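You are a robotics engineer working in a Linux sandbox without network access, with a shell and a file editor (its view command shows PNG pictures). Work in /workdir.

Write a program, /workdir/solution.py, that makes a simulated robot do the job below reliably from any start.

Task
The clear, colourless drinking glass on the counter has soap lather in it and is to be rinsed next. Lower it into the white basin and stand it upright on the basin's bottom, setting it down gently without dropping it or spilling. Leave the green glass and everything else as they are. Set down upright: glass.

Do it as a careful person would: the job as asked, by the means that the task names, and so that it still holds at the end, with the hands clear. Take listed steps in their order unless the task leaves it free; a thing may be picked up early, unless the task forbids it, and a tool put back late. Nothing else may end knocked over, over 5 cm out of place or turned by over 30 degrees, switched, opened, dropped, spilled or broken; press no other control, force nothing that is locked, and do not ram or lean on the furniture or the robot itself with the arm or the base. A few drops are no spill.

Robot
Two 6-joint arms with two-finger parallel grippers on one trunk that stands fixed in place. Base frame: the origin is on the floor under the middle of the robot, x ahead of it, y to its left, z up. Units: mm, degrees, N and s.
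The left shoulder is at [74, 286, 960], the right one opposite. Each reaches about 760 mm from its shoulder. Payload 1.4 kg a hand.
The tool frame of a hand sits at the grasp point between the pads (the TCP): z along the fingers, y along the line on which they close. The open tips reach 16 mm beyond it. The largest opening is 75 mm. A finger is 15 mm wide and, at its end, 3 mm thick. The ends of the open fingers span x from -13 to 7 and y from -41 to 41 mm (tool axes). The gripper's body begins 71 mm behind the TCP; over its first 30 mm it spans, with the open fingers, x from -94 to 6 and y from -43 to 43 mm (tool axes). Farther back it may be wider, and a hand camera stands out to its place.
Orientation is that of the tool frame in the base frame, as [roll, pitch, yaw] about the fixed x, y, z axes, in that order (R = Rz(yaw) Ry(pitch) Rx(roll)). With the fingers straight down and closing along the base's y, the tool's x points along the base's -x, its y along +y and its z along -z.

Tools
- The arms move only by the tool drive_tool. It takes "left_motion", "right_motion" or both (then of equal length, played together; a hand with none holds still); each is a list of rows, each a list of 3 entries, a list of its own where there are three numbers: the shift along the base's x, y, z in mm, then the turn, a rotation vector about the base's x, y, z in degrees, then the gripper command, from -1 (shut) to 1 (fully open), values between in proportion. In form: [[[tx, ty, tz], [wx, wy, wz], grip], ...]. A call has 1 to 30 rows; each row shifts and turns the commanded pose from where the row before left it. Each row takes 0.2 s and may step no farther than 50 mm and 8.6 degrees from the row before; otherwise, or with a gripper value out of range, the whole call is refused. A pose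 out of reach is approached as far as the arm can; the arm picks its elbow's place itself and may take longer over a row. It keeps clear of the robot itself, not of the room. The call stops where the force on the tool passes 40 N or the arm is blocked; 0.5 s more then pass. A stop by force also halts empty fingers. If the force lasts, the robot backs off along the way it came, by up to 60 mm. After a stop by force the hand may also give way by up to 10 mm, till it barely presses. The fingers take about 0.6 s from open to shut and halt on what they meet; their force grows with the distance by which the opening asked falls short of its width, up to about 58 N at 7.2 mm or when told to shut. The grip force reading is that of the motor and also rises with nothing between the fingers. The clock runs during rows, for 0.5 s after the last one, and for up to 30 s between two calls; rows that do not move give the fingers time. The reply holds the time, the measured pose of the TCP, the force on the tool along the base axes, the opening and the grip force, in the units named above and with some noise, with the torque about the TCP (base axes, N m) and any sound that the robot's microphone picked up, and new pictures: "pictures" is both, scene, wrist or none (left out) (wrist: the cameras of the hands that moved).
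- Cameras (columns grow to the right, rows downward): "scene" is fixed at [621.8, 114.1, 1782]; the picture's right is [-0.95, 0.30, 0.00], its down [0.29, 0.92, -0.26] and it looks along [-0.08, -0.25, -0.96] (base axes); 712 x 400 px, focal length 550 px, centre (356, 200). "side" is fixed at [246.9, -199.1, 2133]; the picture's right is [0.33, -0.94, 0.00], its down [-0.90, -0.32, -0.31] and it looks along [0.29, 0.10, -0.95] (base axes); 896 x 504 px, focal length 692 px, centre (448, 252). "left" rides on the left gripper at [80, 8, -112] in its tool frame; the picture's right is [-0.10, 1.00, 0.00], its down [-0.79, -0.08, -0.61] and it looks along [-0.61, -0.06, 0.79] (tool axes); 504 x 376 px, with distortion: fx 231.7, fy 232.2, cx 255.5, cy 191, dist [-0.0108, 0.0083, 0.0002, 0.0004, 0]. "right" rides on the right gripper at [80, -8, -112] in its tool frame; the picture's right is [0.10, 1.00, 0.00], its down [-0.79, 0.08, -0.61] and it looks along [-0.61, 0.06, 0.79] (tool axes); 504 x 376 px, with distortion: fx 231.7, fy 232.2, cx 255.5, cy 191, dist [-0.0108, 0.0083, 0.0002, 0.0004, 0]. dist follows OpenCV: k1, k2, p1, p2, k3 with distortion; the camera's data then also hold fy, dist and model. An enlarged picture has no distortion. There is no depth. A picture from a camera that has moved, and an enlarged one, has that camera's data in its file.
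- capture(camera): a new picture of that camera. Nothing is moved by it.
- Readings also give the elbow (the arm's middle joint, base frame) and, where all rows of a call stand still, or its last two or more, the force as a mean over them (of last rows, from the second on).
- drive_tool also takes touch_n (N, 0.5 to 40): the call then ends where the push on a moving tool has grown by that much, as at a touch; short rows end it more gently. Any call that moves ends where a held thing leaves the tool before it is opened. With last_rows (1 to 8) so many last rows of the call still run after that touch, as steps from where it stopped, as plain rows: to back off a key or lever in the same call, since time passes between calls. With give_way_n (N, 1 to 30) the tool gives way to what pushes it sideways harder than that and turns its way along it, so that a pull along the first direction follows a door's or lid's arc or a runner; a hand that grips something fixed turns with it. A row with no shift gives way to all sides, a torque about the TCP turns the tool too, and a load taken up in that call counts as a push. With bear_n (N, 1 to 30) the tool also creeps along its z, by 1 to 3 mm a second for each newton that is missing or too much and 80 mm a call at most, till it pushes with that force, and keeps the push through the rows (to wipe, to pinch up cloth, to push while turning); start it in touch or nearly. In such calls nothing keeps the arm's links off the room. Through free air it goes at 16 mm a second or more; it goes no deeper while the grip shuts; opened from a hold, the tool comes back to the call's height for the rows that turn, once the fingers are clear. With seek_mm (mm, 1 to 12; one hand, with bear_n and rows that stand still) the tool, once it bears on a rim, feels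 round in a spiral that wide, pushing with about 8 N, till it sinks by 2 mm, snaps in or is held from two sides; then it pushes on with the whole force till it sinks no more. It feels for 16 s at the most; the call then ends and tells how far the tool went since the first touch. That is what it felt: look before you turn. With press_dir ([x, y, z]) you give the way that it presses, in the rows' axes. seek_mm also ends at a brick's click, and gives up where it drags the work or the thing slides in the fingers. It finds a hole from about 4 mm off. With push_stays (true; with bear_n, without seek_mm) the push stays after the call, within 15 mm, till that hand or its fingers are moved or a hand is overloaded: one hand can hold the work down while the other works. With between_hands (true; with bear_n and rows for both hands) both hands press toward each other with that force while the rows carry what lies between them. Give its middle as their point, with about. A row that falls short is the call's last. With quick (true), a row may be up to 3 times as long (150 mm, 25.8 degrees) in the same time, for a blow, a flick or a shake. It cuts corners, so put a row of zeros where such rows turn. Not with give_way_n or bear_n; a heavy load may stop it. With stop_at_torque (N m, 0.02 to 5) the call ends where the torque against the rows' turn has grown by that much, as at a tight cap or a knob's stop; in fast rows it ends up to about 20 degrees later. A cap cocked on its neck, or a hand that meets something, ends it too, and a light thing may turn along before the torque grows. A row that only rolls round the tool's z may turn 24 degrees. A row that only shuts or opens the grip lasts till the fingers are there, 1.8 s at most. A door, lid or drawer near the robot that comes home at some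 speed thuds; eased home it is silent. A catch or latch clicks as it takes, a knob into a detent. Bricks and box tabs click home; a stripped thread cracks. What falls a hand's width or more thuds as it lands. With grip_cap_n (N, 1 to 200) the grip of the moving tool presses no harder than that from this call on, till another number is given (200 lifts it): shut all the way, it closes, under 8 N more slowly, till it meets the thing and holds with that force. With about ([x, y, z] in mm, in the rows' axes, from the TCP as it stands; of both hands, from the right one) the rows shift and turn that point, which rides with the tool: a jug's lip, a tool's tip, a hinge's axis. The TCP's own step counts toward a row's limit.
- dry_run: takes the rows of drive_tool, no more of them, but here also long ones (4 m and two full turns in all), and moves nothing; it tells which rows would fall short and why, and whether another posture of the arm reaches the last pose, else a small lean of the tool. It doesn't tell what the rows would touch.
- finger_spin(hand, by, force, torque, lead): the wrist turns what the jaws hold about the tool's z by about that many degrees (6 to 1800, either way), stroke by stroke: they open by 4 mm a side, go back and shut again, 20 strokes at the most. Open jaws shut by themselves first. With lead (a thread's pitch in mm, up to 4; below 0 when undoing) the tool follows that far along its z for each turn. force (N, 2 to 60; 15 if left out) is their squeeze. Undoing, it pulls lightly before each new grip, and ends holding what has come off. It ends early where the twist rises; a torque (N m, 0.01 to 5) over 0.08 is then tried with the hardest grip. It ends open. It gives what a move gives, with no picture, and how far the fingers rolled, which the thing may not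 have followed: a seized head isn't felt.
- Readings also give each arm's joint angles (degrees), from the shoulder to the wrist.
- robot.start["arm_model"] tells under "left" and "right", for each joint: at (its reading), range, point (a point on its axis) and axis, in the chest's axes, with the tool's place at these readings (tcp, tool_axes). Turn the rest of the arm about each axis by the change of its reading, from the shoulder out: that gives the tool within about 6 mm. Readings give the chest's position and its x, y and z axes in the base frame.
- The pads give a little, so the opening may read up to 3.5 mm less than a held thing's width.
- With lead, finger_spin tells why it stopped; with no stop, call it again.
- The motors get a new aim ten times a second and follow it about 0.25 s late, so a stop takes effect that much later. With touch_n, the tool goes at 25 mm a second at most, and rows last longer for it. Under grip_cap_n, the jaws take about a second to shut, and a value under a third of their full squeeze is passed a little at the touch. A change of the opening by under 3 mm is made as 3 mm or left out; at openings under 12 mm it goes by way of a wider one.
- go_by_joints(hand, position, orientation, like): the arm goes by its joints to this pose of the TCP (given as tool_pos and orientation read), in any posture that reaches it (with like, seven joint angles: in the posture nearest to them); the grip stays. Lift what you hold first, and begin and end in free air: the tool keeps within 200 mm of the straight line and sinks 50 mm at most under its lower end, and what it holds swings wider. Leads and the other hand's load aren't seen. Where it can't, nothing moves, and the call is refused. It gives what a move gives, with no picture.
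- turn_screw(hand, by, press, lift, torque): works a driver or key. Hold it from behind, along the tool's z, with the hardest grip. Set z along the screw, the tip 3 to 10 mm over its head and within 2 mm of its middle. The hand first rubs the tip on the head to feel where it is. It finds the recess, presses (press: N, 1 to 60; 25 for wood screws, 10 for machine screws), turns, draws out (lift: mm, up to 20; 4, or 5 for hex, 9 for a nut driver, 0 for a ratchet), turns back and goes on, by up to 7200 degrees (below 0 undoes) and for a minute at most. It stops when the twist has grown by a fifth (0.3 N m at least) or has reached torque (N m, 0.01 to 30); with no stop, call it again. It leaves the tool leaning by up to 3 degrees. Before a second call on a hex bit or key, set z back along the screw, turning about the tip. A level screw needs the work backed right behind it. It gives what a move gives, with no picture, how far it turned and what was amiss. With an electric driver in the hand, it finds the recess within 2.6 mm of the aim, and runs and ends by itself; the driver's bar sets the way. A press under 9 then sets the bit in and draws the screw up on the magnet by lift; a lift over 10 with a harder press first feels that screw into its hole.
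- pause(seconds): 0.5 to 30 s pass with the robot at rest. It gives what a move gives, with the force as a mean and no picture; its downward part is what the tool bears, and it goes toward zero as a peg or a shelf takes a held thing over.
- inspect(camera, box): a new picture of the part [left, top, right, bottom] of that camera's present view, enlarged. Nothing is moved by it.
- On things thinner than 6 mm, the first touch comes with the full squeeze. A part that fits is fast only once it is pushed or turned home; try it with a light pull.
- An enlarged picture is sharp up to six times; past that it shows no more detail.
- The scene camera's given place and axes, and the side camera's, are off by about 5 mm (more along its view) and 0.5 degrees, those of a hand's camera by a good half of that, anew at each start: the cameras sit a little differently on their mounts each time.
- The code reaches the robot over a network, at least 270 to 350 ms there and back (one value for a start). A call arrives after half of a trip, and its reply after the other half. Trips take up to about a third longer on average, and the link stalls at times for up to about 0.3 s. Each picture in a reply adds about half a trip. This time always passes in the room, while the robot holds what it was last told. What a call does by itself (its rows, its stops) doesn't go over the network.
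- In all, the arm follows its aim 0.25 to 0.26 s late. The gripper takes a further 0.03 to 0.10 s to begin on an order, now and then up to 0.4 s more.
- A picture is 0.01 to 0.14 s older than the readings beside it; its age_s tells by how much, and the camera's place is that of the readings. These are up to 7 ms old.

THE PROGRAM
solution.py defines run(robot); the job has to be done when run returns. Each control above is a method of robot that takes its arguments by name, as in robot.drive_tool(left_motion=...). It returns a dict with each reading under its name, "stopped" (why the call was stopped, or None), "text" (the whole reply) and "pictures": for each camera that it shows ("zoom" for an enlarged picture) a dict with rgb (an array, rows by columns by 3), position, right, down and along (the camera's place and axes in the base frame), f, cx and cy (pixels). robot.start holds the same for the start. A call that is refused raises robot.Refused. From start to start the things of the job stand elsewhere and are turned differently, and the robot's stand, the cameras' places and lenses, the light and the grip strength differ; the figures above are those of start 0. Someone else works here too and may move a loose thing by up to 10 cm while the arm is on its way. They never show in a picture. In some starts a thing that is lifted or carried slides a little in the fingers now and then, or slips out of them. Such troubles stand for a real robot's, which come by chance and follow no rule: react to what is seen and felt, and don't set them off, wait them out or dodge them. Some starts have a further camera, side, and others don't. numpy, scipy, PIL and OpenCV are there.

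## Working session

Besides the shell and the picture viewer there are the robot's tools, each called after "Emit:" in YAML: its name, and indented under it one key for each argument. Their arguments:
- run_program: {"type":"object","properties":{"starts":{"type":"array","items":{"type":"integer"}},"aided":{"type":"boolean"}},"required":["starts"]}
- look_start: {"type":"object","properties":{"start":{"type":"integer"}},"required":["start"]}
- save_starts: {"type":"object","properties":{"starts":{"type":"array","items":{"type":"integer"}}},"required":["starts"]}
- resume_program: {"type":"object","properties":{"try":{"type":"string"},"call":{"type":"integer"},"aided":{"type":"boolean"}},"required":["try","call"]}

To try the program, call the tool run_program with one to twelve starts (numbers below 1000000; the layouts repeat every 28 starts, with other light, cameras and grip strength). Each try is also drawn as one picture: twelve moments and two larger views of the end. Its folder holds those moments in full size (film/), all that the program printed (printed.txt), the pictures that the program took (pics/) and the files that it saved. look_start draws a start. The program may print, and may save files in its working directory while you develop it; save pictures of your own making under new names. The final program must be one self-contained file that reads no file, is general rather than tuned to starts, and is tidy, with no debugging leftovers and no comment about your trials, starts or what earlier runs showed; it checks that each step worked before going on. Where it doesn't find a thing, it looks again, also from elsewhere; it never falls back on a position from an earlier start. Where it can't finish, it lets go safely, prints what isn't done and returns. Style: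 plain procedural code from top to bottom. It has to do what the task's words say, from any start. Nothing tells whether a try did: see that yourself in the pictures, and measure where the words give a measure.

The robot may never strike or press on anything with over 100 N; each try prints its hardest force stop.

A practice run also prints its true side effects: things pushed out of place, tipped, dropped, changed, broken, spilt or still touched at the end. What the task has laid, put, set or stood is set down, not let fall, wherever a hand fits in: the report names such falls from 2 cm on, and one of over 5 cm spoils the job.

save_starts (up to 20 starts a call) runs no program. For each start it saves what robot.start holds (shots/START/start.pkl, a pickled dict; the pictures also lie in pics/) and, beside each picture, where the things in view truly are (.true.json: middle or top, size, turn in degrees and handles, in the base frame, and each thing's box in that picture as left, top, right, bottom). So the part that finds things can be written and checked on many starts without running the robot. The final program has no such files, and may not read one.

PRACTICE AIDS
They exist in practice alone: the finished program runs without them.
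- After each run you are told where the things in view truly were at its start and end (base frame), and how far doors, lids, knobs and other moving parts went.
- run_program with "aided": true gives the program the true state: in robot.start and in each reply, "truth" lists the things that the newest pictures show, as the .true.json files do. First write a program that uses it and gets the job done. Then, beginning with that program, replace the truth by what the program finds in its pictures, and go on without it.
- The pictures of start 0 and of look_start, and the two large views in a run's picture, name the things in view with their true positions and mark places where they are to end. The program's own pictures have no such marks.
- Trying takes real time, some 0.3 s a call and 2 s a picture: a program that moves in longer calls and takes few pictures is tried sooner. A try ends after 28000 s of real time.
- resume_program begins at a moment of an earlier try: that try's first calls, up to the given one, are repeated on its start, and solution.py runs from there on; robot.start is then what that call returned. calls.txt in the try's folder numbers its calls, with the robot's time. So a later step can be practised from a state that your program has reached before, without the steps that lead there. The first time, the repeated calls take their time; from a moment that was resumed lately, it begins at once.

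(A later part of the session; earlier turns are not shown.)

Emit:
run_program:
  starts: [54321,1412,1413,1414,1415,1416,1417,1418,1419]
  aided: false

```text
start 54321: the program ran to its end; ended at 174 s after 70 calls; force stops 0; side effects: none; picture: runs/037_start54321/film.png
truly, at the start (base frame, mm): glass middle [670.0, -399.0, 862.0], turned -117.0 degrees; basin middle [667.0, 103.0, 719.0], turned -90.0 degrees; microfibre cloth middle [534.0, -227.0, 827.0], its own corners [[467.0, -148.0, 821.0], [465.0, -161.0, 823.0], [461.0, -159.0, 827.0], [472.0, -151.0, 831.0]], 27% lying open; notice card middle [477.0, -420.0, 820.0], turned -90.0 degrees; glass middle [686.0, -170.0, 857.0], turned -80.0 degrees
truly, at the end (base frame, mm): glass middle [673.0, 154.0, 720.0], turned -83.0 degrees; basin middle [667.0, 103.0, 719.0], turned -90.0 degrees; notice card middle [477.0, -420.0, 820.0], turned -90.0 degrees; microfibre cloth middle [534.0, -227.0, 827.0], its own corners [[467.0, -148.0, 821.0], [465.0, -161.0, 823.0], [461.0, -159.0, 827.0], [472.0, -151.0, 831.0]], 27% lying open
truly, parts that move: drain stopper turns from 0 (shut) to 90 (open) degrees: 90 at the start, 90 to 90 on the way, 90 at the end; tap lever turns from 0 (shut) to 25 (open) degrees: -0 at the start, -0 to -0 on the way, -0 at the end; temperature lever turns from -45 (shut) to 45 (open) degrees: -3 at the start, -3 to -3 on the way, -3 at the end; socket lid turns from 0 (shut) to 100 (open) degrees: -0 at the start, -0 to -0 on the way, -0 at the end; foam soap pump slides from 0 (shut) to 15 (open) mm: -0 at the start, -0 to -0 on the way, -0 at the end; left cupboard door turns from 0 (shut) to 90 (open) degrees: 0 at the start,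 0 to 0 on the way, 0 at the end
The clear glass stands upright in the basin.

start 1412: the program ran to its end; ended at 165 s after 64 calls; force stops 0; side effects: none; picture: runs/037_start1412/film.png
truly, at the start (base frame, mm): glass middle [643.0, -379.0, 862.0], turned 69.0 degrees; basin middle [667.0, 103.0, 719.0], turned -90.0 degrees; microfibre cloth middle [534.0, -227.0, 827.0], its own corners [[467.0, -148.0, 821.0], [465.0, -161.0, 823.0], [461.0, -159.0, 827.0], [472.0, -151.0, 831.0]], 27% lying open; notice card middle [477.0, -420.0, 820.0], turned -90.0 degrees; glass middle [686.0, -166.0, 857.0], turned -80.0 degrees
truly, at the end (base frame, mm): glass middle [680.0, 154.0, 720.0], turned 109.0 degrees; basin middle [667.0, 103.0, 719.0], turned -90.0 degrees; notice card middle [477.0, -420.0, 820.0], turned -90.0 degrees; microfibre cloth middle [534.0, -227.0, 827.0], its own corners [[467.0, -148.0, 821.0], [465.0, -161.0, 823.0], [461.0, -159.0, 827.0], [472.0, -151.0, 831.0]], 27% lying open
truly, parts that move: drain stopper turns from 0 (shut) to 90 (open) degrees: 90 at the start, 90 to 90 on the way, 90 at the end; tap lever turns from 0 (shut) to 25 (open) degrees: -0 at the start, -0 to -0 on the way, -0 at the end; temperature lever turns from -45 (shut) to 45 (open) degrees: -3 at the start, -3 to -3 on the way, -3 at the end; socket lid turns from 0 (shut) to 100 (open) degrees: -0 at the start, -0 to -0 on the way, -0 at the end; foam soap pump slides from 0 (shut) to 15 (open) mm: -0 at the start, -0 to -0 on the way, -0 at the end; left cupboard door turns from 0 (shut) to 90 (open) degrees: 0 at the start, 0 to 0 on the way, 0 at the end
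The clear glass stands upright in the basin.

start 1413: the program ran to its end; ended at 166 s after 65 calls; force stops 0; side effects: none; picture: runs/037_start1413/film.png
truly, at the start (base frame, mm): glass middle [659.0, -356.0, 862.0], turned -173.0 degrees; basin middle [667.0, 103.0, 719.0], turned -90.0 degrees; microfibre cloth middle [534.0, -227.0, 827.0], its own corners [[467.0, -148.0, 821.0], [465.0, -161.0, 823.0], [461.0, -159.0, 827.0], [472.0, -151.0, 831.0]], 27% lying open; notice card middle [477.0, -420.0, 820.0], turned -90.0 degrees; glass middle [686.0, -191.0, 857.0], turned -80.0 degrees
truly, at the end (base frame, mm): glass middle [670.0, 158.0, 719.0], turned -142.0 degrees; basin middle [667.0, 103.0, 719.0], turned -90.0 degrees; notice card middle [477.0, -420.0, 820.0], turned -90.0 degrees; microfibre cloth middle [534.0, -227.0, 827.0], its own corners [[467.0, -148.0, 821.0], [465.0, -161.0, 823.0], [461.0, -159.0, 827.0], [472.0, -151.0, 831.0]], 27% lying open
truly, parts that move: drain stopper turns from 0 (shut) to 90 (open) degrees: 90 at the start, 90 to 90 on the way, 90 at the end; tap lever turns from 0 (shut) to 25 (open) degrees: -0 at the start, -0 to -0 on the way, -0 at the end; socket lid turns from 0 (shut) to 100 (open) degrees: -0 at the start, -0 to -0 on the way, -0 at the end; foam soap pump slides from 0 (shut) to 15 (open) mm: -0 at the start, -0 to -0 on the way, -0 at the end; temperature lever turns from -45 (shut) to 45 (open) degrees: -3 at the start, -3 to -3 on the way, -3 at the end; left cupboard door turns from 0 (shut) to 90 (open) degrees: 0 at the start, 0 to 0 on the way, 0 at the end
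The clear glass stands upright in the basin.

start 1414: the program ran to its end; ended at 159 s after 63 calls; force stops 0; side effects: none; picture: runs/037_start1414/film.png
truly, at the start (base frame, mm): glass middle [585.0, -367.0, 862.0], turned 91.0 degrees; basin middle [667.0, 103.0, 719.0], turned -90.0 degrees; microfibre cloth middle [534.0, -227.0, 827.0], its own corners [[467.0, -148.0, 821.0], [465.0, -161.0, 823.0], [461.0, -159.0, 827.0], [472.0, -151.0, 831.0]], 27% lying open; notice card middle [477.0, -420.0, 820.0], turned -90.0 degrees; glass middle [686.0, -168.0, 857.0], turned -80.0 degrees
truly, at the end (base frame, mm): glass middle [677.0, 151.0, 720.0], turned 120.0 degrees; basin middle [667.0, 103.0, 719.0], turned -90.0 degrees; notice card middle [477.0, -420.0, 820.0], turned -90.0 degrees; microfibre cloth middle [534.0, -227.0, 827.0], its own corners [[467.0, -148.0, 821.0], [465.0, -161.0, 823.0], [461.0, -159.0, 827.0], [472.0, -151.0, 831.0]], 27% lying open
truly, parts that move: drain stopper turns from 0 (shut) to 90 (open) degrees: 90 at the start, 90 to 90 on the way, 90 at the end; tap lever turns from 0 (shut) to 25 (open) degrees: -0 at the start, -0 to -0 on the way, -0 at the end; temperature lever turns from -45 (shut) to 45 (open) degrees: -3 at the start, -3 to -3 on the way, -3 at the end; socket lid turns from 0 (shut) to 100 (open) degrees: -0 at the start, -0 to -0 on the way, -0 at the end; foam soap pump slides from 0 (shut) to 15 (open) mm: -0 at the start, -0 to -0 on the way, -0 at the end; left cupboard door turns from 0 (shut) to 90 (open) degrees: 0 at the start, 0 to 0 on the way, 0 at the end
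The clear glass stands upright in the basin.

start 1415: the program ran to its end; ended at 177 s after 70 calls; force stops 0; side effects: none; picture: runs/037_start1415/film.png
truly, at the start (base frame, mm): glass middle [695.0, -380.0, 862.0], turned -160.0 degrees; basin middle [717.0, 103.0, 719.0], turned -90.0 degrees; microfibre cloth middle [584.0, -227.0, 827.0], its own corners [[517.0, -148.0, 821.0], [515.0, -161.0, 823.0], [511.0, -159.0, 827.0], [522.0, -151.0, 831.0]], 27% lying open; notice card middle [527.0, -420.0, 820.0], turned -90.0 degrees
truly, at the end (base frame, mm): glass middle [734.0, 145.0, 720.0], turned -111.0 degrees; basin middle [717.0, 103.0, 719.0], turned -90.0 degrees; notice card middle [527.0, -420.0, 820.0], turned -90.0 degrees; microfibre cloth middle [584.0, -227.0, 827.0], its own corners [[517.0, -148.0, 821.0], [515.0, -161.0, 823.0], [511.0, -159.0, 827.0], [522.0, -151.0, 831.0]], 27% lying open
truly, parts that move: drain stopper turns from 0 (shut) to 90 (open) degrees: 90 at the start, 90 to 90 on the way, 90 at the end; socket lid turns from 0 (shut) to 100 (open) degrees: -0 at the start, -0 to -0 on the way, -0 at the end; foam soap pump slides from 0 (shut) to 15 (open) mm: -0 at the start, -0 to -0 on the way, -0 at the end; tap lever turns from 0 (shut) to 25 (open) degrees: -0 at the start, -0 to -0 on the way, -0 at the end; temperature lever turns from -45 (shut) to 45 (open) degrees: -3 at the start, -3 to -3 on the way, -3 at the end; left cupboard door turns from 0 (shut) to 90 (open) degrees: 0 at the start, 0 to 0 on the way, 0 at the end
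The clear glass stands upright in the basin.

start 1416: the program ran to its end; ended at 175 s after 68 calls; force stops 0; side effects: none; picture: runs/037_start1416/film.png
truly, at the start (base frame, mm): glass middle [690.0, -360.0, 862.0], turned -87.0 degrees; basin middle [667.0, 103.0, 719.0], turned -90.0 degrees; microfibre cloth middle [534.0, -227.0, 827.0], its own corners [[467.0, -148.0, 821.0], [465.0, -161.0, 823.0], [461.0, -159.0, 827.0], [472.0, -151.0, 831.0]], 27% lying open; notice card middle [477.0, -420.0, 820.0], turned -90.0 degrees; glass middle [686.0, -170.0, 857.0], turned -80.0 degrees
truly, at the end (base frame, mm): glass middle [674.0, 157.0, 720.0], turned -58.0 degrees; basin middle [667.0, 103.0, 719.0], turned -90.0 degrees; notice card middle [477.0, -420.0, 820.0], turned -90.0 degrees; microfibre cloth middle [534.0, -227.0, 827.0], its own corners [[467.0, -148.0, 821.0], [465.0, -161.0, 823.0], [461.0, -159.0, 827.0], [472.0, -151.0, 831.0]], 27% lying open
truly, parts that move: drain stopper turns from 0 (shut) to 90 (open) degrees: 90 at the start, 90 to 90 on the way, 90 at the end; tap lever turns from 0 (shut) to 25 (open) degrees: -0 at the start, -0 to -0 on the way, -0 at the end; temperature lever turns from -45 (shut) to 45 (open) degrees: -3 at the start, -3 to -3 on the way, -3 at the end; socket lid turns from 0 (shut) to 100 (open) degrees: -0 at the start, -0 to -0 on the way, -0 at the end; foam soap pump slides from 0 (shut) to 15 (open) mm: -0 at the start, -0 to -0 on the way, -0 at the end
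The clear glass stands upright in the basin.

start 1417: the program ran to its end; ended at 161 s after 63 calls; force stops 0; side effects: none; picture: runs/037_start1417/film.png
truly, at the start (base frame, mm): glass middle [596.0, -391.0, 862.0], turned -92.0 degrees; basin middle [667.0, 103.0, 719.0], turned -90.0 degrees; microfibre cloth middle [534.0, -227.0, 827.0], its own corners [[467.0, -148.0, 821.0], [465.0, -161.0, 823.0], [461.0, -159.0, 827.0], [472.0, -151.0, 831.0]], 27% lying open; notice card middle [477.0, -420.0, 820.0], turned -90.0 degrees; glass middle [686.0, -170.0, 857.0], turned -80.0 degrees
truly, at the end (base frame, mm): glass middle [677.0, 151.0, 720.0], turned -55.0 degrees; basin middle [667.0, 103.0, 719.0], turned -90.0 degrees; notice card middle [477.0, -420.0, 820.0], turned -90.0 degrees; microfibre cloth middle [534.0, -227.0, 827.0], its own corners [[467.0, -148.0, 821.0], [465.0, -161.0, 823.0], [461.0, -159.0, 827.0], [472.0, -151.0, 831.0]], 27% lying open
truly, parts that move: drain stopper turns from 0 (shut) to 90 (open) degrees: 90 at the start, 90 to 90 on the way, 90 at the end; tap lever turns from 0 (shut) to 25 (open) degrees: -0 at the start, -0 to -0 on the way, -0 at the end; temperature lever turns from -45 (shut) to 45 (open) degrees: -3 at the start, -3 to -3 on the way, -3 at the end; socket lid turns from 0 (shut) to 100 (open) degrees: -0 at the start, -0 to -0 on the way, -0 at the end; foam soap pump slides from 0 (shut) to 15 (open) mm: -0 at the start, -0 to -0 on the way, -0 at the end; left cupboard door turns from 0 (shut) to 90 (open) degrees: 0 at the start, 0 to 0 on the way, 0 at the end
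The clear glass stands upright in the basin.

start 1418: the program ran to its end; ended at 177 s after 63 calls; force stops 0; side effects: none; picture: runs/037_start1418/film.png
truly, at the start (base frame, mm): glass middle [721.0, -340.0, 862.0], turned -149.0 degrees; basin middle [717.0, 103.0, 719.0], turned -90.0 degrees; microfibre cloth middle [584.0, -227.0, 827.0], its own corners [[517.0, -148.0, 821.0], [515.0, -161.0, 823.0], [511.0, -159.0, 827.0], [522.0, -151.0, 831.0]], 27% lying open; notice card middle [527.0, -420.0, 820.0], turned -90.0 degrees
truly, at the end (base frame, mm): glass middle [722.0, 157.0, 720.0], turned -131.0 degrees; basin middle [717.0, 103.0, 719.0], turned -90.0 degrees; notice card middle [527.0, -420.0, 820.0], turned -90.0 degrees; microfibre cloth middle [584.0, -227.0, 827.0], its own corners [[517.0, -148.0, 821.0], [515.0, -161.0, 823.0], [511.0, -159.0, 827.0], [522.0, -151.0, 831.0]], 27% lying open
truly, parts that move: drain stopper turns from 0 (shut) to 90 (open) degrees: 90 at the start, 90 to 90 on the way, 90 at the end; socket lid turns from 0 (shut) to 100 (open) degrees: -0 at the start, -0 to -0 on the way, -0 at the end; foam soap pump slides from 0 (shut) to 15 (open) mm: -0 at the start, -0 to -0 on the way, -0 at the end; tap lever turns from 0 (shut) to 25 (open) degrees: -0 at the start, -0 to -0 on the way, -0 at the end; temperature lever turns from -45 (shut) to 45 (open) degrees: -3 at the start, -3 to -3 on the way, -3 at the end; left cupboard door turns from 0 (shut) to 90 (open) degrees: 0 at the start, 0 to 0 on the way, 0 at the end
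The clear glass stands upright in the basin.

start 1419: the program ran to its end; ended at 168 s after 66 calls; force stops 0; side effects: none; picture: runs/037_start1419/film.png
truly, at the start (base frame, mm): glass middle [668.0, -396.0, 862.0], turned 62.0 degrees; basin middle [667.0, 103.0, 719.0], turned -90.0 degrees; microfibre cloth middle [534.0, -227.0, 827.0], its own corners [[467.0, -148.0, 821.0], [465.0, -161.0, 823.0], [461.0, -159.0, 827.0], [472.0, -151.0, 831.0]], 27% lying open; notice card middle [477.0, -420.0, 820.0], turned -90.0 degrees; glass middle [686.0, -168.0, 857.0], turned -80.0 degrees
truly, at the end (base frame, mm): glass middle [670.0, 154.0, 719.0], turned 115.0 degrees; basin middle [667.0, 103.0, 719.0], turned -90.0 degrees; notice card middle [477.0, -420.0, 820.0], turned -90.0 degrees; microfibre cloth middle [534.0, -227.0, 827.0], its own corners [[467.0, -148.0, 821.0], [465.0, -161.0, 823.0], [461.0, -159.0, 827.0], [472.0, -151.0, 831.0]], 27% lying open
truly, parts that move: drain stopper turns from 0 (shut) to 90 (open) degrees: 90 at the start, 90 to 90 on the way, 90 at the end; tap lever turns from 0 (shut) to 25 (open) degrees: -0 at the start, -0 to -0 on the way, -0 at the end; temperature lever turns from -45 (shut) to 45 (open) degrees: -3 at the start, -3 to -3 on the way, -3 at the end; socket lid turns from 0 (shut) to 100 (open) degrees: -0 at the start, -0 to -0 on the way, -0 at the end; foam soap pump slides from 0 (shut) to 15 (open) mm: -0 at the start, -0 to -0 on the way, -0 at the end
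The clear glass stands upright in the basin.
```

Emit:
run_program:
  starts: [1420,1421,1422,1423,1424,1425,1426,1427]
  aided: false

```text
start 1420: the program ran to its end; ended at 162 s after 63 calls; force stops 0; side effects: none; picture: runs/038_start1420/film.png
truly, at the start (base frame, mm): glass middle [602.0, -389.0, 862.0], turned 101.0 degrees; basin middle [667.0, 103.0, 719.0], turned -90.0 degrees; microfibre cloth middle [534.0, -227.0, 827.0], its own corners [[467.0, -148.0, 821.0], [465.0, -161.0, 823.0], [461.0, -159.0, 827.0], [472.0, -151.0, 831.0]], 27% lying open; notice card middle [477.0, -420.0, 820.0], turned -90.0 degrees; glass middle [686.0, -191.0, 857.0], turned -80.0 degrees
truly, at the end (base frame, mm): glass middle [675.0, 158.0, 720.0], turned 146.0 degrees; basin middle [667.0, 103.0, 719.0], turned -90.0 degrees; notice card middle [477.0, -420.0, 820.0], turned -90.0 degrees; microfibre cloth middle [534.0, -227.0, 827.0], its own corners [[467.0, -148.0, 821.0], [465.0, -161.0, 823.0], [461.0, -159.0, 827.0], [472.0, -151.0, 831.0]], 27% lying open
truly, parts that move: drain stopper turns from 0 (shut) to 90 (open) degrees: 90 at the start, 90 to 90 on the way, 90 at the end; tap lever turns from 0 (shut) to 25 (open) degrees: -0 at the start, -0 to -0 on the way, -0 at the end; temperature lever turns from -45 (shut) to 45 (open) degrees: -3 at the start, -3 to -3 on the way, -3 at the end; socket lid turns from 0 (shut) to 100 (open) degrees: -0 at the start, -0 to -0 on the way, -0 at the end; foam soap pump slides from 0 (shut) to 15 (open) mm: -0 at the start, -0 to -0 on the way, -0 at the end; left cupboard door turns from 0 (shut) to 90 (open) degrees: 0 at the start, 0 to 0 on the way, 0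 at the end
The clear glass stands upright in the basin.

start 1421: the program ran to its end; ended at 159 s after 63 calls; force stops 0; side effects: none; picture: runs/038_start1421/film.png
truly, at the start (base frame, mm): glass middle [570.0, -394.0, 862.0], turned -111.0 degrees; basin middle [667.0, 103.0, 719.0], turned -90.0 degrees; microfibre cloth middle [534.0, -227.0, 827.0], its own corners [[467.0, -148.0, 821.0], [465.0, -161.0, 823.0], [461.0, -159.0, 827.0], [472.0, -151.0, 831.0]], 27% lying open; notice card middle [477.0, -420.0, 820.0], turned -90.0 degrees; glass middle [686.0, -191.0, 857.0], turned -80.0 degrees
truly, at the end (base frame, mm): glass middle [679.0, 158.0, 720.0], turned -61.0 degrees; basin middle [667.0, 103.0, 719.0], turned -90.0 degrees; notice card middle [477.0, -420.0, 820.0], turned -90.0 degrees; microfibre cloth middle [534.0, -227.0, 827.0], its own corners [[467.0, -148.0, 821.0], [465.0, -161.0, 823.0], [461.0, -159.0, 827.0], [472.0, -151.0, 831.0]], 27% lying open
truly, parts that move: drain stopper turns from 0 (shut) to 90 (open) degrees: 90 at the start, 90 to 90 on the way, 90 at the end; tap lever turns from 0 (shut) to 25 (open) degrees: -0 at the start, -0 to -0 on the way, -0 at the end; temperature lever turns from -45 (shut) to 45 (open) degrees: -3 at the start, -3 to -3 on the way, -3 at the end; socket lid turns from 0 (shut) to 100 (open) degrees: -0 at the start, -0 to -0 on the way, -0 at the end; foam soap pump slides from 0 (shut) to 15 (open) mm: -0 at the start, -0 to -0 on the way, -0 at the end; left cupboard door turns from 0 (shut) to 90 (open) degrees: 0 at the start, 0 to 0 on the way, 0 at the end
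The clear glass stands upright in the basin.

start 1422: the program ran to its end; ended at 174 s after 69 calls; force stops 0; side effects: none; picture: runs/038_start1422/film.png
truly, at the start (base frame, mm): glass middle [676.0, -369.0, 862.0], turned -90.0 degrees; basin middle [667.0, 103.0, 719.0], turned -90.0 degrees; microfibre cloth middle [534.0, -227.0, 827.0], its own corners [[467.0, -148.0, 821.0], [465.0, -161.0, 823.0], [461.0, -159.0, 827.0], [472.0, -151.0, 831.0]], 27% lying open; notice card middle [477.0, -420.0, 820.0], turned -90.0 degrees; glass middle [686.0, -191.0, 857.0], turned -80.0 degrees
truly, at the end (base frame, mm): glass middle [669.0, 158.0, 719.0], turned -65.0 degrees; basin middle [667.0, 103.0, 719.0], turned -90.0 degrees; notice card middle [477.0, -420.0, 820.0], turned -90.0 degrees; microfibre cloth middle [534.0, -227.0, 827.0], its own corners [[467.0, -148.0, 821.0], [465.0, -161.0, 823.0], [461.0, -159.0, 827.0], [472.0, -151.0, 831.0]], 27% lying open
truly, parts that move: drain stopper turns from 0 (shut) to 90 (open) degrees: 90 at the start, 90 to 90 on the way, 90 at the end; tap lever turns from 0 (shut) to 25 (open) degrees: -0 at the start, -0 to -0 on the way, -0 at the end; temperature lever turns from -45 (shut) to 45 (open) degrees: -3 at the start, -3 to -3 on the way, -3 at the end; socket lid turns from 0 (shut) to 100 (open) degrees: -0 at the start, -0 to -0 on the way, -0 at the end; foam soap pump slides from 0 (shut) to 15 (open) mm: -0 at the start, -0 to -0 on the way, -0 at the end
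The clear glass stands upright in the basin.

start 1423: the program ran to its end; ended at 170 s after 64 calls; force stops 0; side effects: none; picture: runs/038_start1423/film.png
truly, at the start (base frame, mm): glass middle [692.0, -347.0, 862.0], turned -5.0 degrees; basin middle [667.0, 103.0, 719.0], turned -90.0 degrees; microfibre cloth middle [534.0, -227.0, 827.0], its own corners [[467.0, -148.0, 821.0], [465.0, -161.0, 823.0], [461.0, -159.0, 827.0], [472.0, -151.0, 831.0]], 27% lying open; notice card middle [477.0, -420.0, 820.0], turned -90.0 degrees; glass middle [686.0, -167.0, 857.0], turned -80.0 degrees
truly, at the end (base frame, mm): glass middle [668.0, 154.0, 719.0], turned 32.0 degrees; basin middle [667.0, 103.0, 719.0], turned -90.0 degrees; notice card middle [477.0, -420.0, 820.0], turned -90.0 degrees; microfibre cloth middle [534.0, -227.0, 827.0], its own corners [[467.0, -148.0, 821.0], [465.0, -161.0, 823.0], [461.0, -159.0, 827.0], [472.0, -151.0, 831.0]], 27% lying open
truly, parts that move: drain stopper turns from 0 (shut) to 90 (open) degrees: 90 at the start, 90 to 90 on the way, 90 at the end; tap lever turns from 0 (shut) to 25 (open) degrees: -0 at the start, -0 to -0 on the way, -0 at the end; temperature lever turns from -45 (shut) to 45 (open) degrees: -3 at the start, -3 to -3 on the way, -3 at the end; socket lid turns from 0 (shut) to 100 (open) degrees: -0 at the start, -0 to -0 on the way, -0 at the end; foam soap pump slides from 0 (shut) to 15 (open) mm: -0 at the start, -0 to -0 on the way, -0 at the end
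The clear glass stands upright in the basin.

start 1424: the program ran to its end; ended at 163 s after 60 calls; force stops 0; side effects: none; picture: runs/038_start1424/film.png
truly, at the start (base frame, mm): glass middle [707.0, -398.0, 862.0], turned -154.0 degrees; basin middle [667.0, 103.0, 719.0], turned -90.0 degrees; microfibre cloth middle [534.0, -227.0, 827.0], its own corners [[467.0, -148.0, 821.0], [465.0, -161.0, 823.0], [461.0, -159.0, 827.0], [472.0, -151.0, 831.0]], 27% lying open; notice card middle [477.0, -420.0, 820.0], turned -90.0 degrees; glass middle [686.0, -176.0, 857.0], turned -80.0 degrees
truly, at the end (base frame, mm): glass middle [669.0, 151.0, 719.0], turned -119.0 degrees; basin middle [667.0, 103.0, 719.0], turned -90.0 degrees; notice card middle [477.0, -420.0, 820.0], turned -90.0 degrees; microfibre cloth middle [534.0, -227.0, 827.0], its own corners [[467.0, -148.0, 821.0], [465.0, -161.0, 823.0], [461.0, -159.0, 827.0], [472.0, -151.0, 831.0]], 27% lying open
truly, parts that move: drain stopper turns from 0 (shut) to 90 (open) degrees: 90 at the start, 90 to 90 on the way, 90 at the end; tap lever turns from 0 (shut) to 25 (open) degrees: -0 at the start, -0 to -0 on the way, -0 at the end; temperature lever turns from -45 (shut) to 45 (open) degrees: -3 at the start, -3 to -3 on the way, -3 at the end; socket lid turns from 0 (shut) to 100 (open) degrees: -0 at the start, -0 to -0 on the way, -0 at the end; foam soap pump slides from 0 (shut) to 15 (open) mm: -0 at the start, -0 to -0 on the way, -0 at the end; left cupboard door turns from 0 (shut) to 90 (open) degrees: 0 at the start, 0 to 0 on the way, 0 at the end
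The clear glass stands upright in the basin.

start 1425: the program ran to its end; ended at 168 s after 61 calls; force stops 0; side effects: none; picture: runs/038_start1425/film.png
truly, at the start (base frame, mm): glass middle [664.0, -342.0, 862.0], turned 18.0 degrees; basin middle [667.0, 103.0, 719.0], turned -90.0 degrees; microfibre cloth middle [534.0, -227.0, 827.0], its own corners [[467.0, -148.0, 821.0], [465.0, -161.0, 823.0], [461.0, -159.0, 827.0], [472.0, -151.0, 831.0]], 27% lying open; notice card middle [477.0, -420.0, 820.0], turned -90.0 degrees; glass middle [686.0, -173.0, 857.0], turned -80.0 degrees
truly, at the end (base frame, mm): glass middle [673.0, 149.0, 719.0], turned 55.0 degrees; basin middle [667.0, 103.0, 719.0], turned -90.0 degrees; notice card middle [477.0, -420.0, 820.0], turned -90.0 degrees; microfibre cloth middle [534.0, -227.0, 827.0], its own corners [[467.0, -148.0, 821.0], [465.0, -161.0, 823.0], [461.0, -159.0, 827.0], [472.0, -151.0, 831.0]], 27% lying open
truly, parts that move: drain stopper turns from 0 (shut) to 90 (open) degrees: 90 at the start, 90 to 90 on the way, 90 at the end; tap lever turns from 0 (shut) to 25 (open) degrees: -0 at the start, -0 to -0 on the way, -0 at the end; temperature lever turns from -45 (shut) to 45 (open) degrees: -3 at the start, -3 to -3 on the way, -3 at the end; socket lid turns from 0 (shut) to 100 (open) degrees: -0 at the start, -0 to -0 on the way, -0 at the end; foam soap pump slides from 0 (shut) to 15 (open) mm: -0 at the start, -0 to -0 on the way, -0 at the end
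The clear glass stands upright in the basin.

start 1426: the program ran to its end; ended at 170 s after 68 calls; force stops 0; side effects: none; picture: runs/038_start1426/film.png
truly, at the start (base frame, mm): glass middle [677.0, -357.0, 862.0], turned 157.0 degrees; basin middle [667.0, 103.0, 719.0], turned -90.0 degrees; microfibre cloth middle [534.0, -227.0, 827.0], its own corners [[467.0, -148.0, 821.0], [465.0, -161.0, 823.0], [461.0, -159.0, 827.0], [472.0, -151.0, 831.0]], 27% lying open; notice card middle [477.0, -420.0, 820.0], turned -90.0 degrees; glass middle [686.0, -167.0, 857.0], turned -80.0 degrees
truly, at the end (base frame, mm): glass middle [678.0, 157.0, 720.0], turned -165.0 degrees; basin middle [667.0, 103.0, 719.0], turned -90.0 degrees; notice card middle [477.0, -420.0, 820.0], turned -90.0 degrees; microfibre cloth middle [534.0, -227.0, 827.0], its own corners [[467.0, -148.0, 821.0], [465.0, -161.0, 823.0], [461.0, -159.0, 827.0], [472.0, -151.0, 831.0]], 27% lying open
truly, parts that move: drain stopper turns from 0 (shut) to 90 (open) degrees: 90 at the start, 90 to 90 on the way, 90 at the end; tap lever turns from 0 (shut) to 25 (open) degrees: -0 at the start, -0 to -0 on the way, -0 at the end; temperature lever turns from -45 (shut) to 45 (open) degrees: -3 at the start, -3 to -3 on the way, -3 at the end; socket lid turns from 0 (shut) to 100 (open) degrees: -0 at the start, -0 to -0 on the way, -0 at the end; foam soap pump slides from 0 (shut) to 15 (open) mm: -0 at the start, -0 to -0 on the way, -0 at the end
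The clear glass stands upright in the basin.

start 1427: the program ran to its end; ended at 167 s after 66 calls; force stops 0; side effects: none; picture: runs/038_start1427/film.png
truly, at the start (base frame, mm): glass middle [629.0, -428.0, 862.0], turned -116.0 degrees; basin middle [667.0, 53.0, 719.0], turned -90.0 degrees; microfibre cloth middle [534.0, -277.0, 827.0], its own corners [[467.0, -198.0, 821.0], [465.0, -211.0, 823.0], [461.0, -209.0, 827.0], [472.0, -201.0, 831.0]], 27% lying open; notice card middle [477.0, -470.0, 820.0], turned -90.0 degrees; glass middle [686.0, -241.0, 857.0], turned -80.0 degrees
truly, at the end (base frame, mm): glass middle [676.0, 101.0, 720.0], turned -73.0 degrees; basin middle [667.0, 53.0, 719.0], turned -90.0 degrees; microfibre cloth middle [534.0, -277.0, 827.0], its own corners [[467.0, -198.0, 821.0], [465.0, -211.0, 823.0], [461.0, -209.0, 827.0], [472.0, -201.0, 831.0]], 27% lying open; notice card middle [477.0, -470.0, 820.0], turned -90.0 degrees
truly, parts that move: drain stopper turns from 0 (shut) to 90 (open) degrees: 90 at the start, 90 to 90 on the way, 90 at the end; tap lever turns from 0 (shut) to 25 (open) degrees: -0 at the start, -0 to -0 on the way, -0 at the end; socket lid turns from 0 (shut) to 100 (open) degrees: -0 at the start, -0 to -0 on the way, -0 at the end; foam soap pump slides from 0 (shut) to 15 (open) mm: -0 at the start, -0 to -0 on the way, -0 at the end; temperature lever turns from -45 (shut) to 45 (open) degrees: -3 at the start, -3 to -3 on the way, -3 at the end; left cupboard door turns from 0 (shut) to 90 (open) degrees: 0 at the start, 0 to 0 on the way, 0 at the end
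The clear glass stands upright in the basin.
```

View /workdir/runs/037_start54321/film.png

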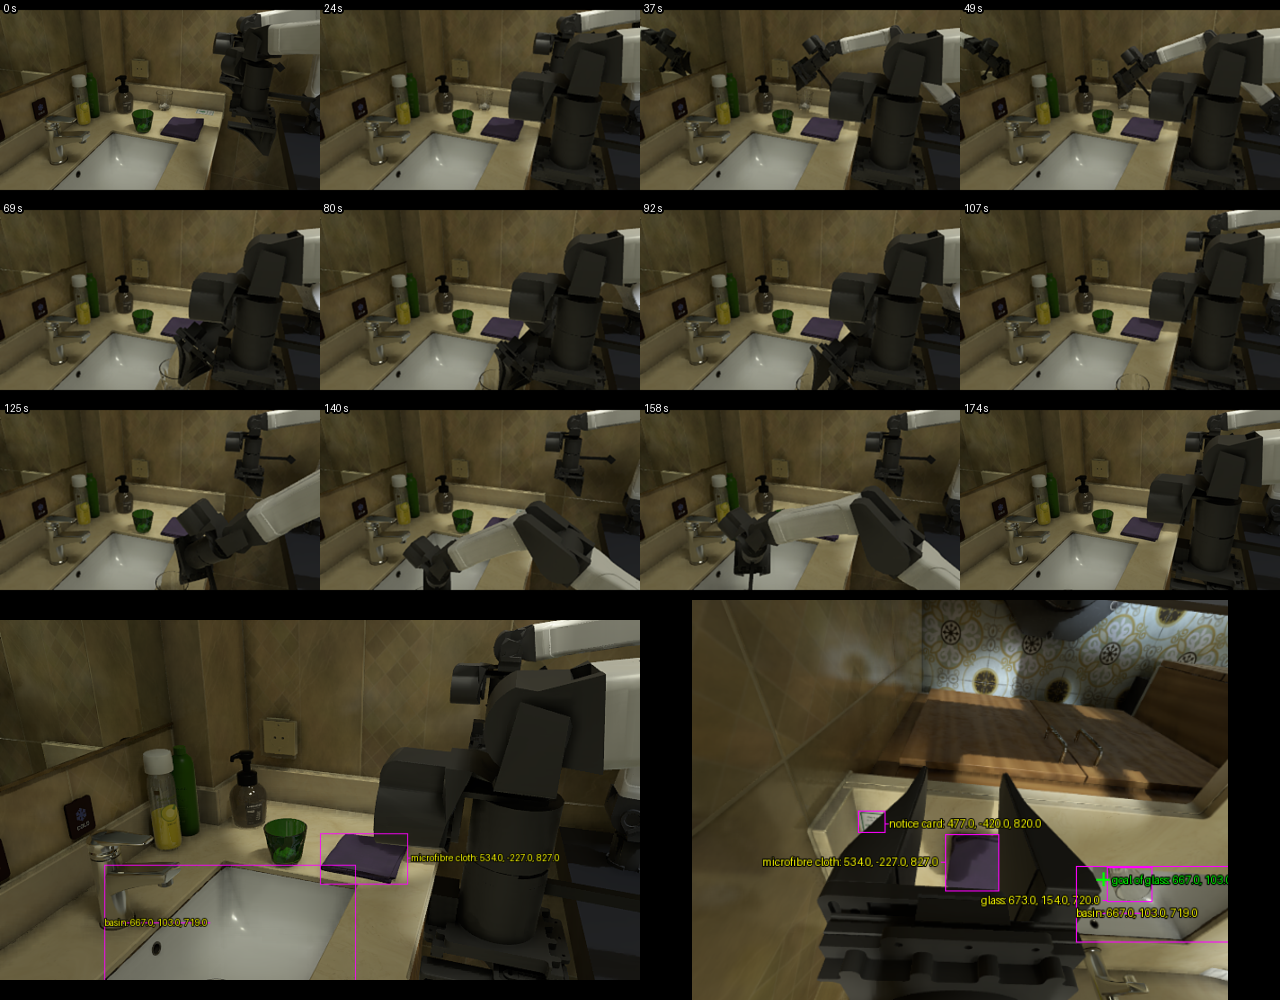

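```bash
cd /workdir && md5sum solution.py runs/038_start1427/solution.py; grep -nE 'DBG|open\(|truth|pickle' solution.py; cat runs/03[678]_*/printed.txt | sort | uniq -c
```

```text
399ef2cfee15d935966f6a29ad4a8a86  solution.py
399ef2cfee15d935966f6a29ad4a8a86  runs/038_start1427/solution.py
     29 The clear glass stands upright in the basin.
```

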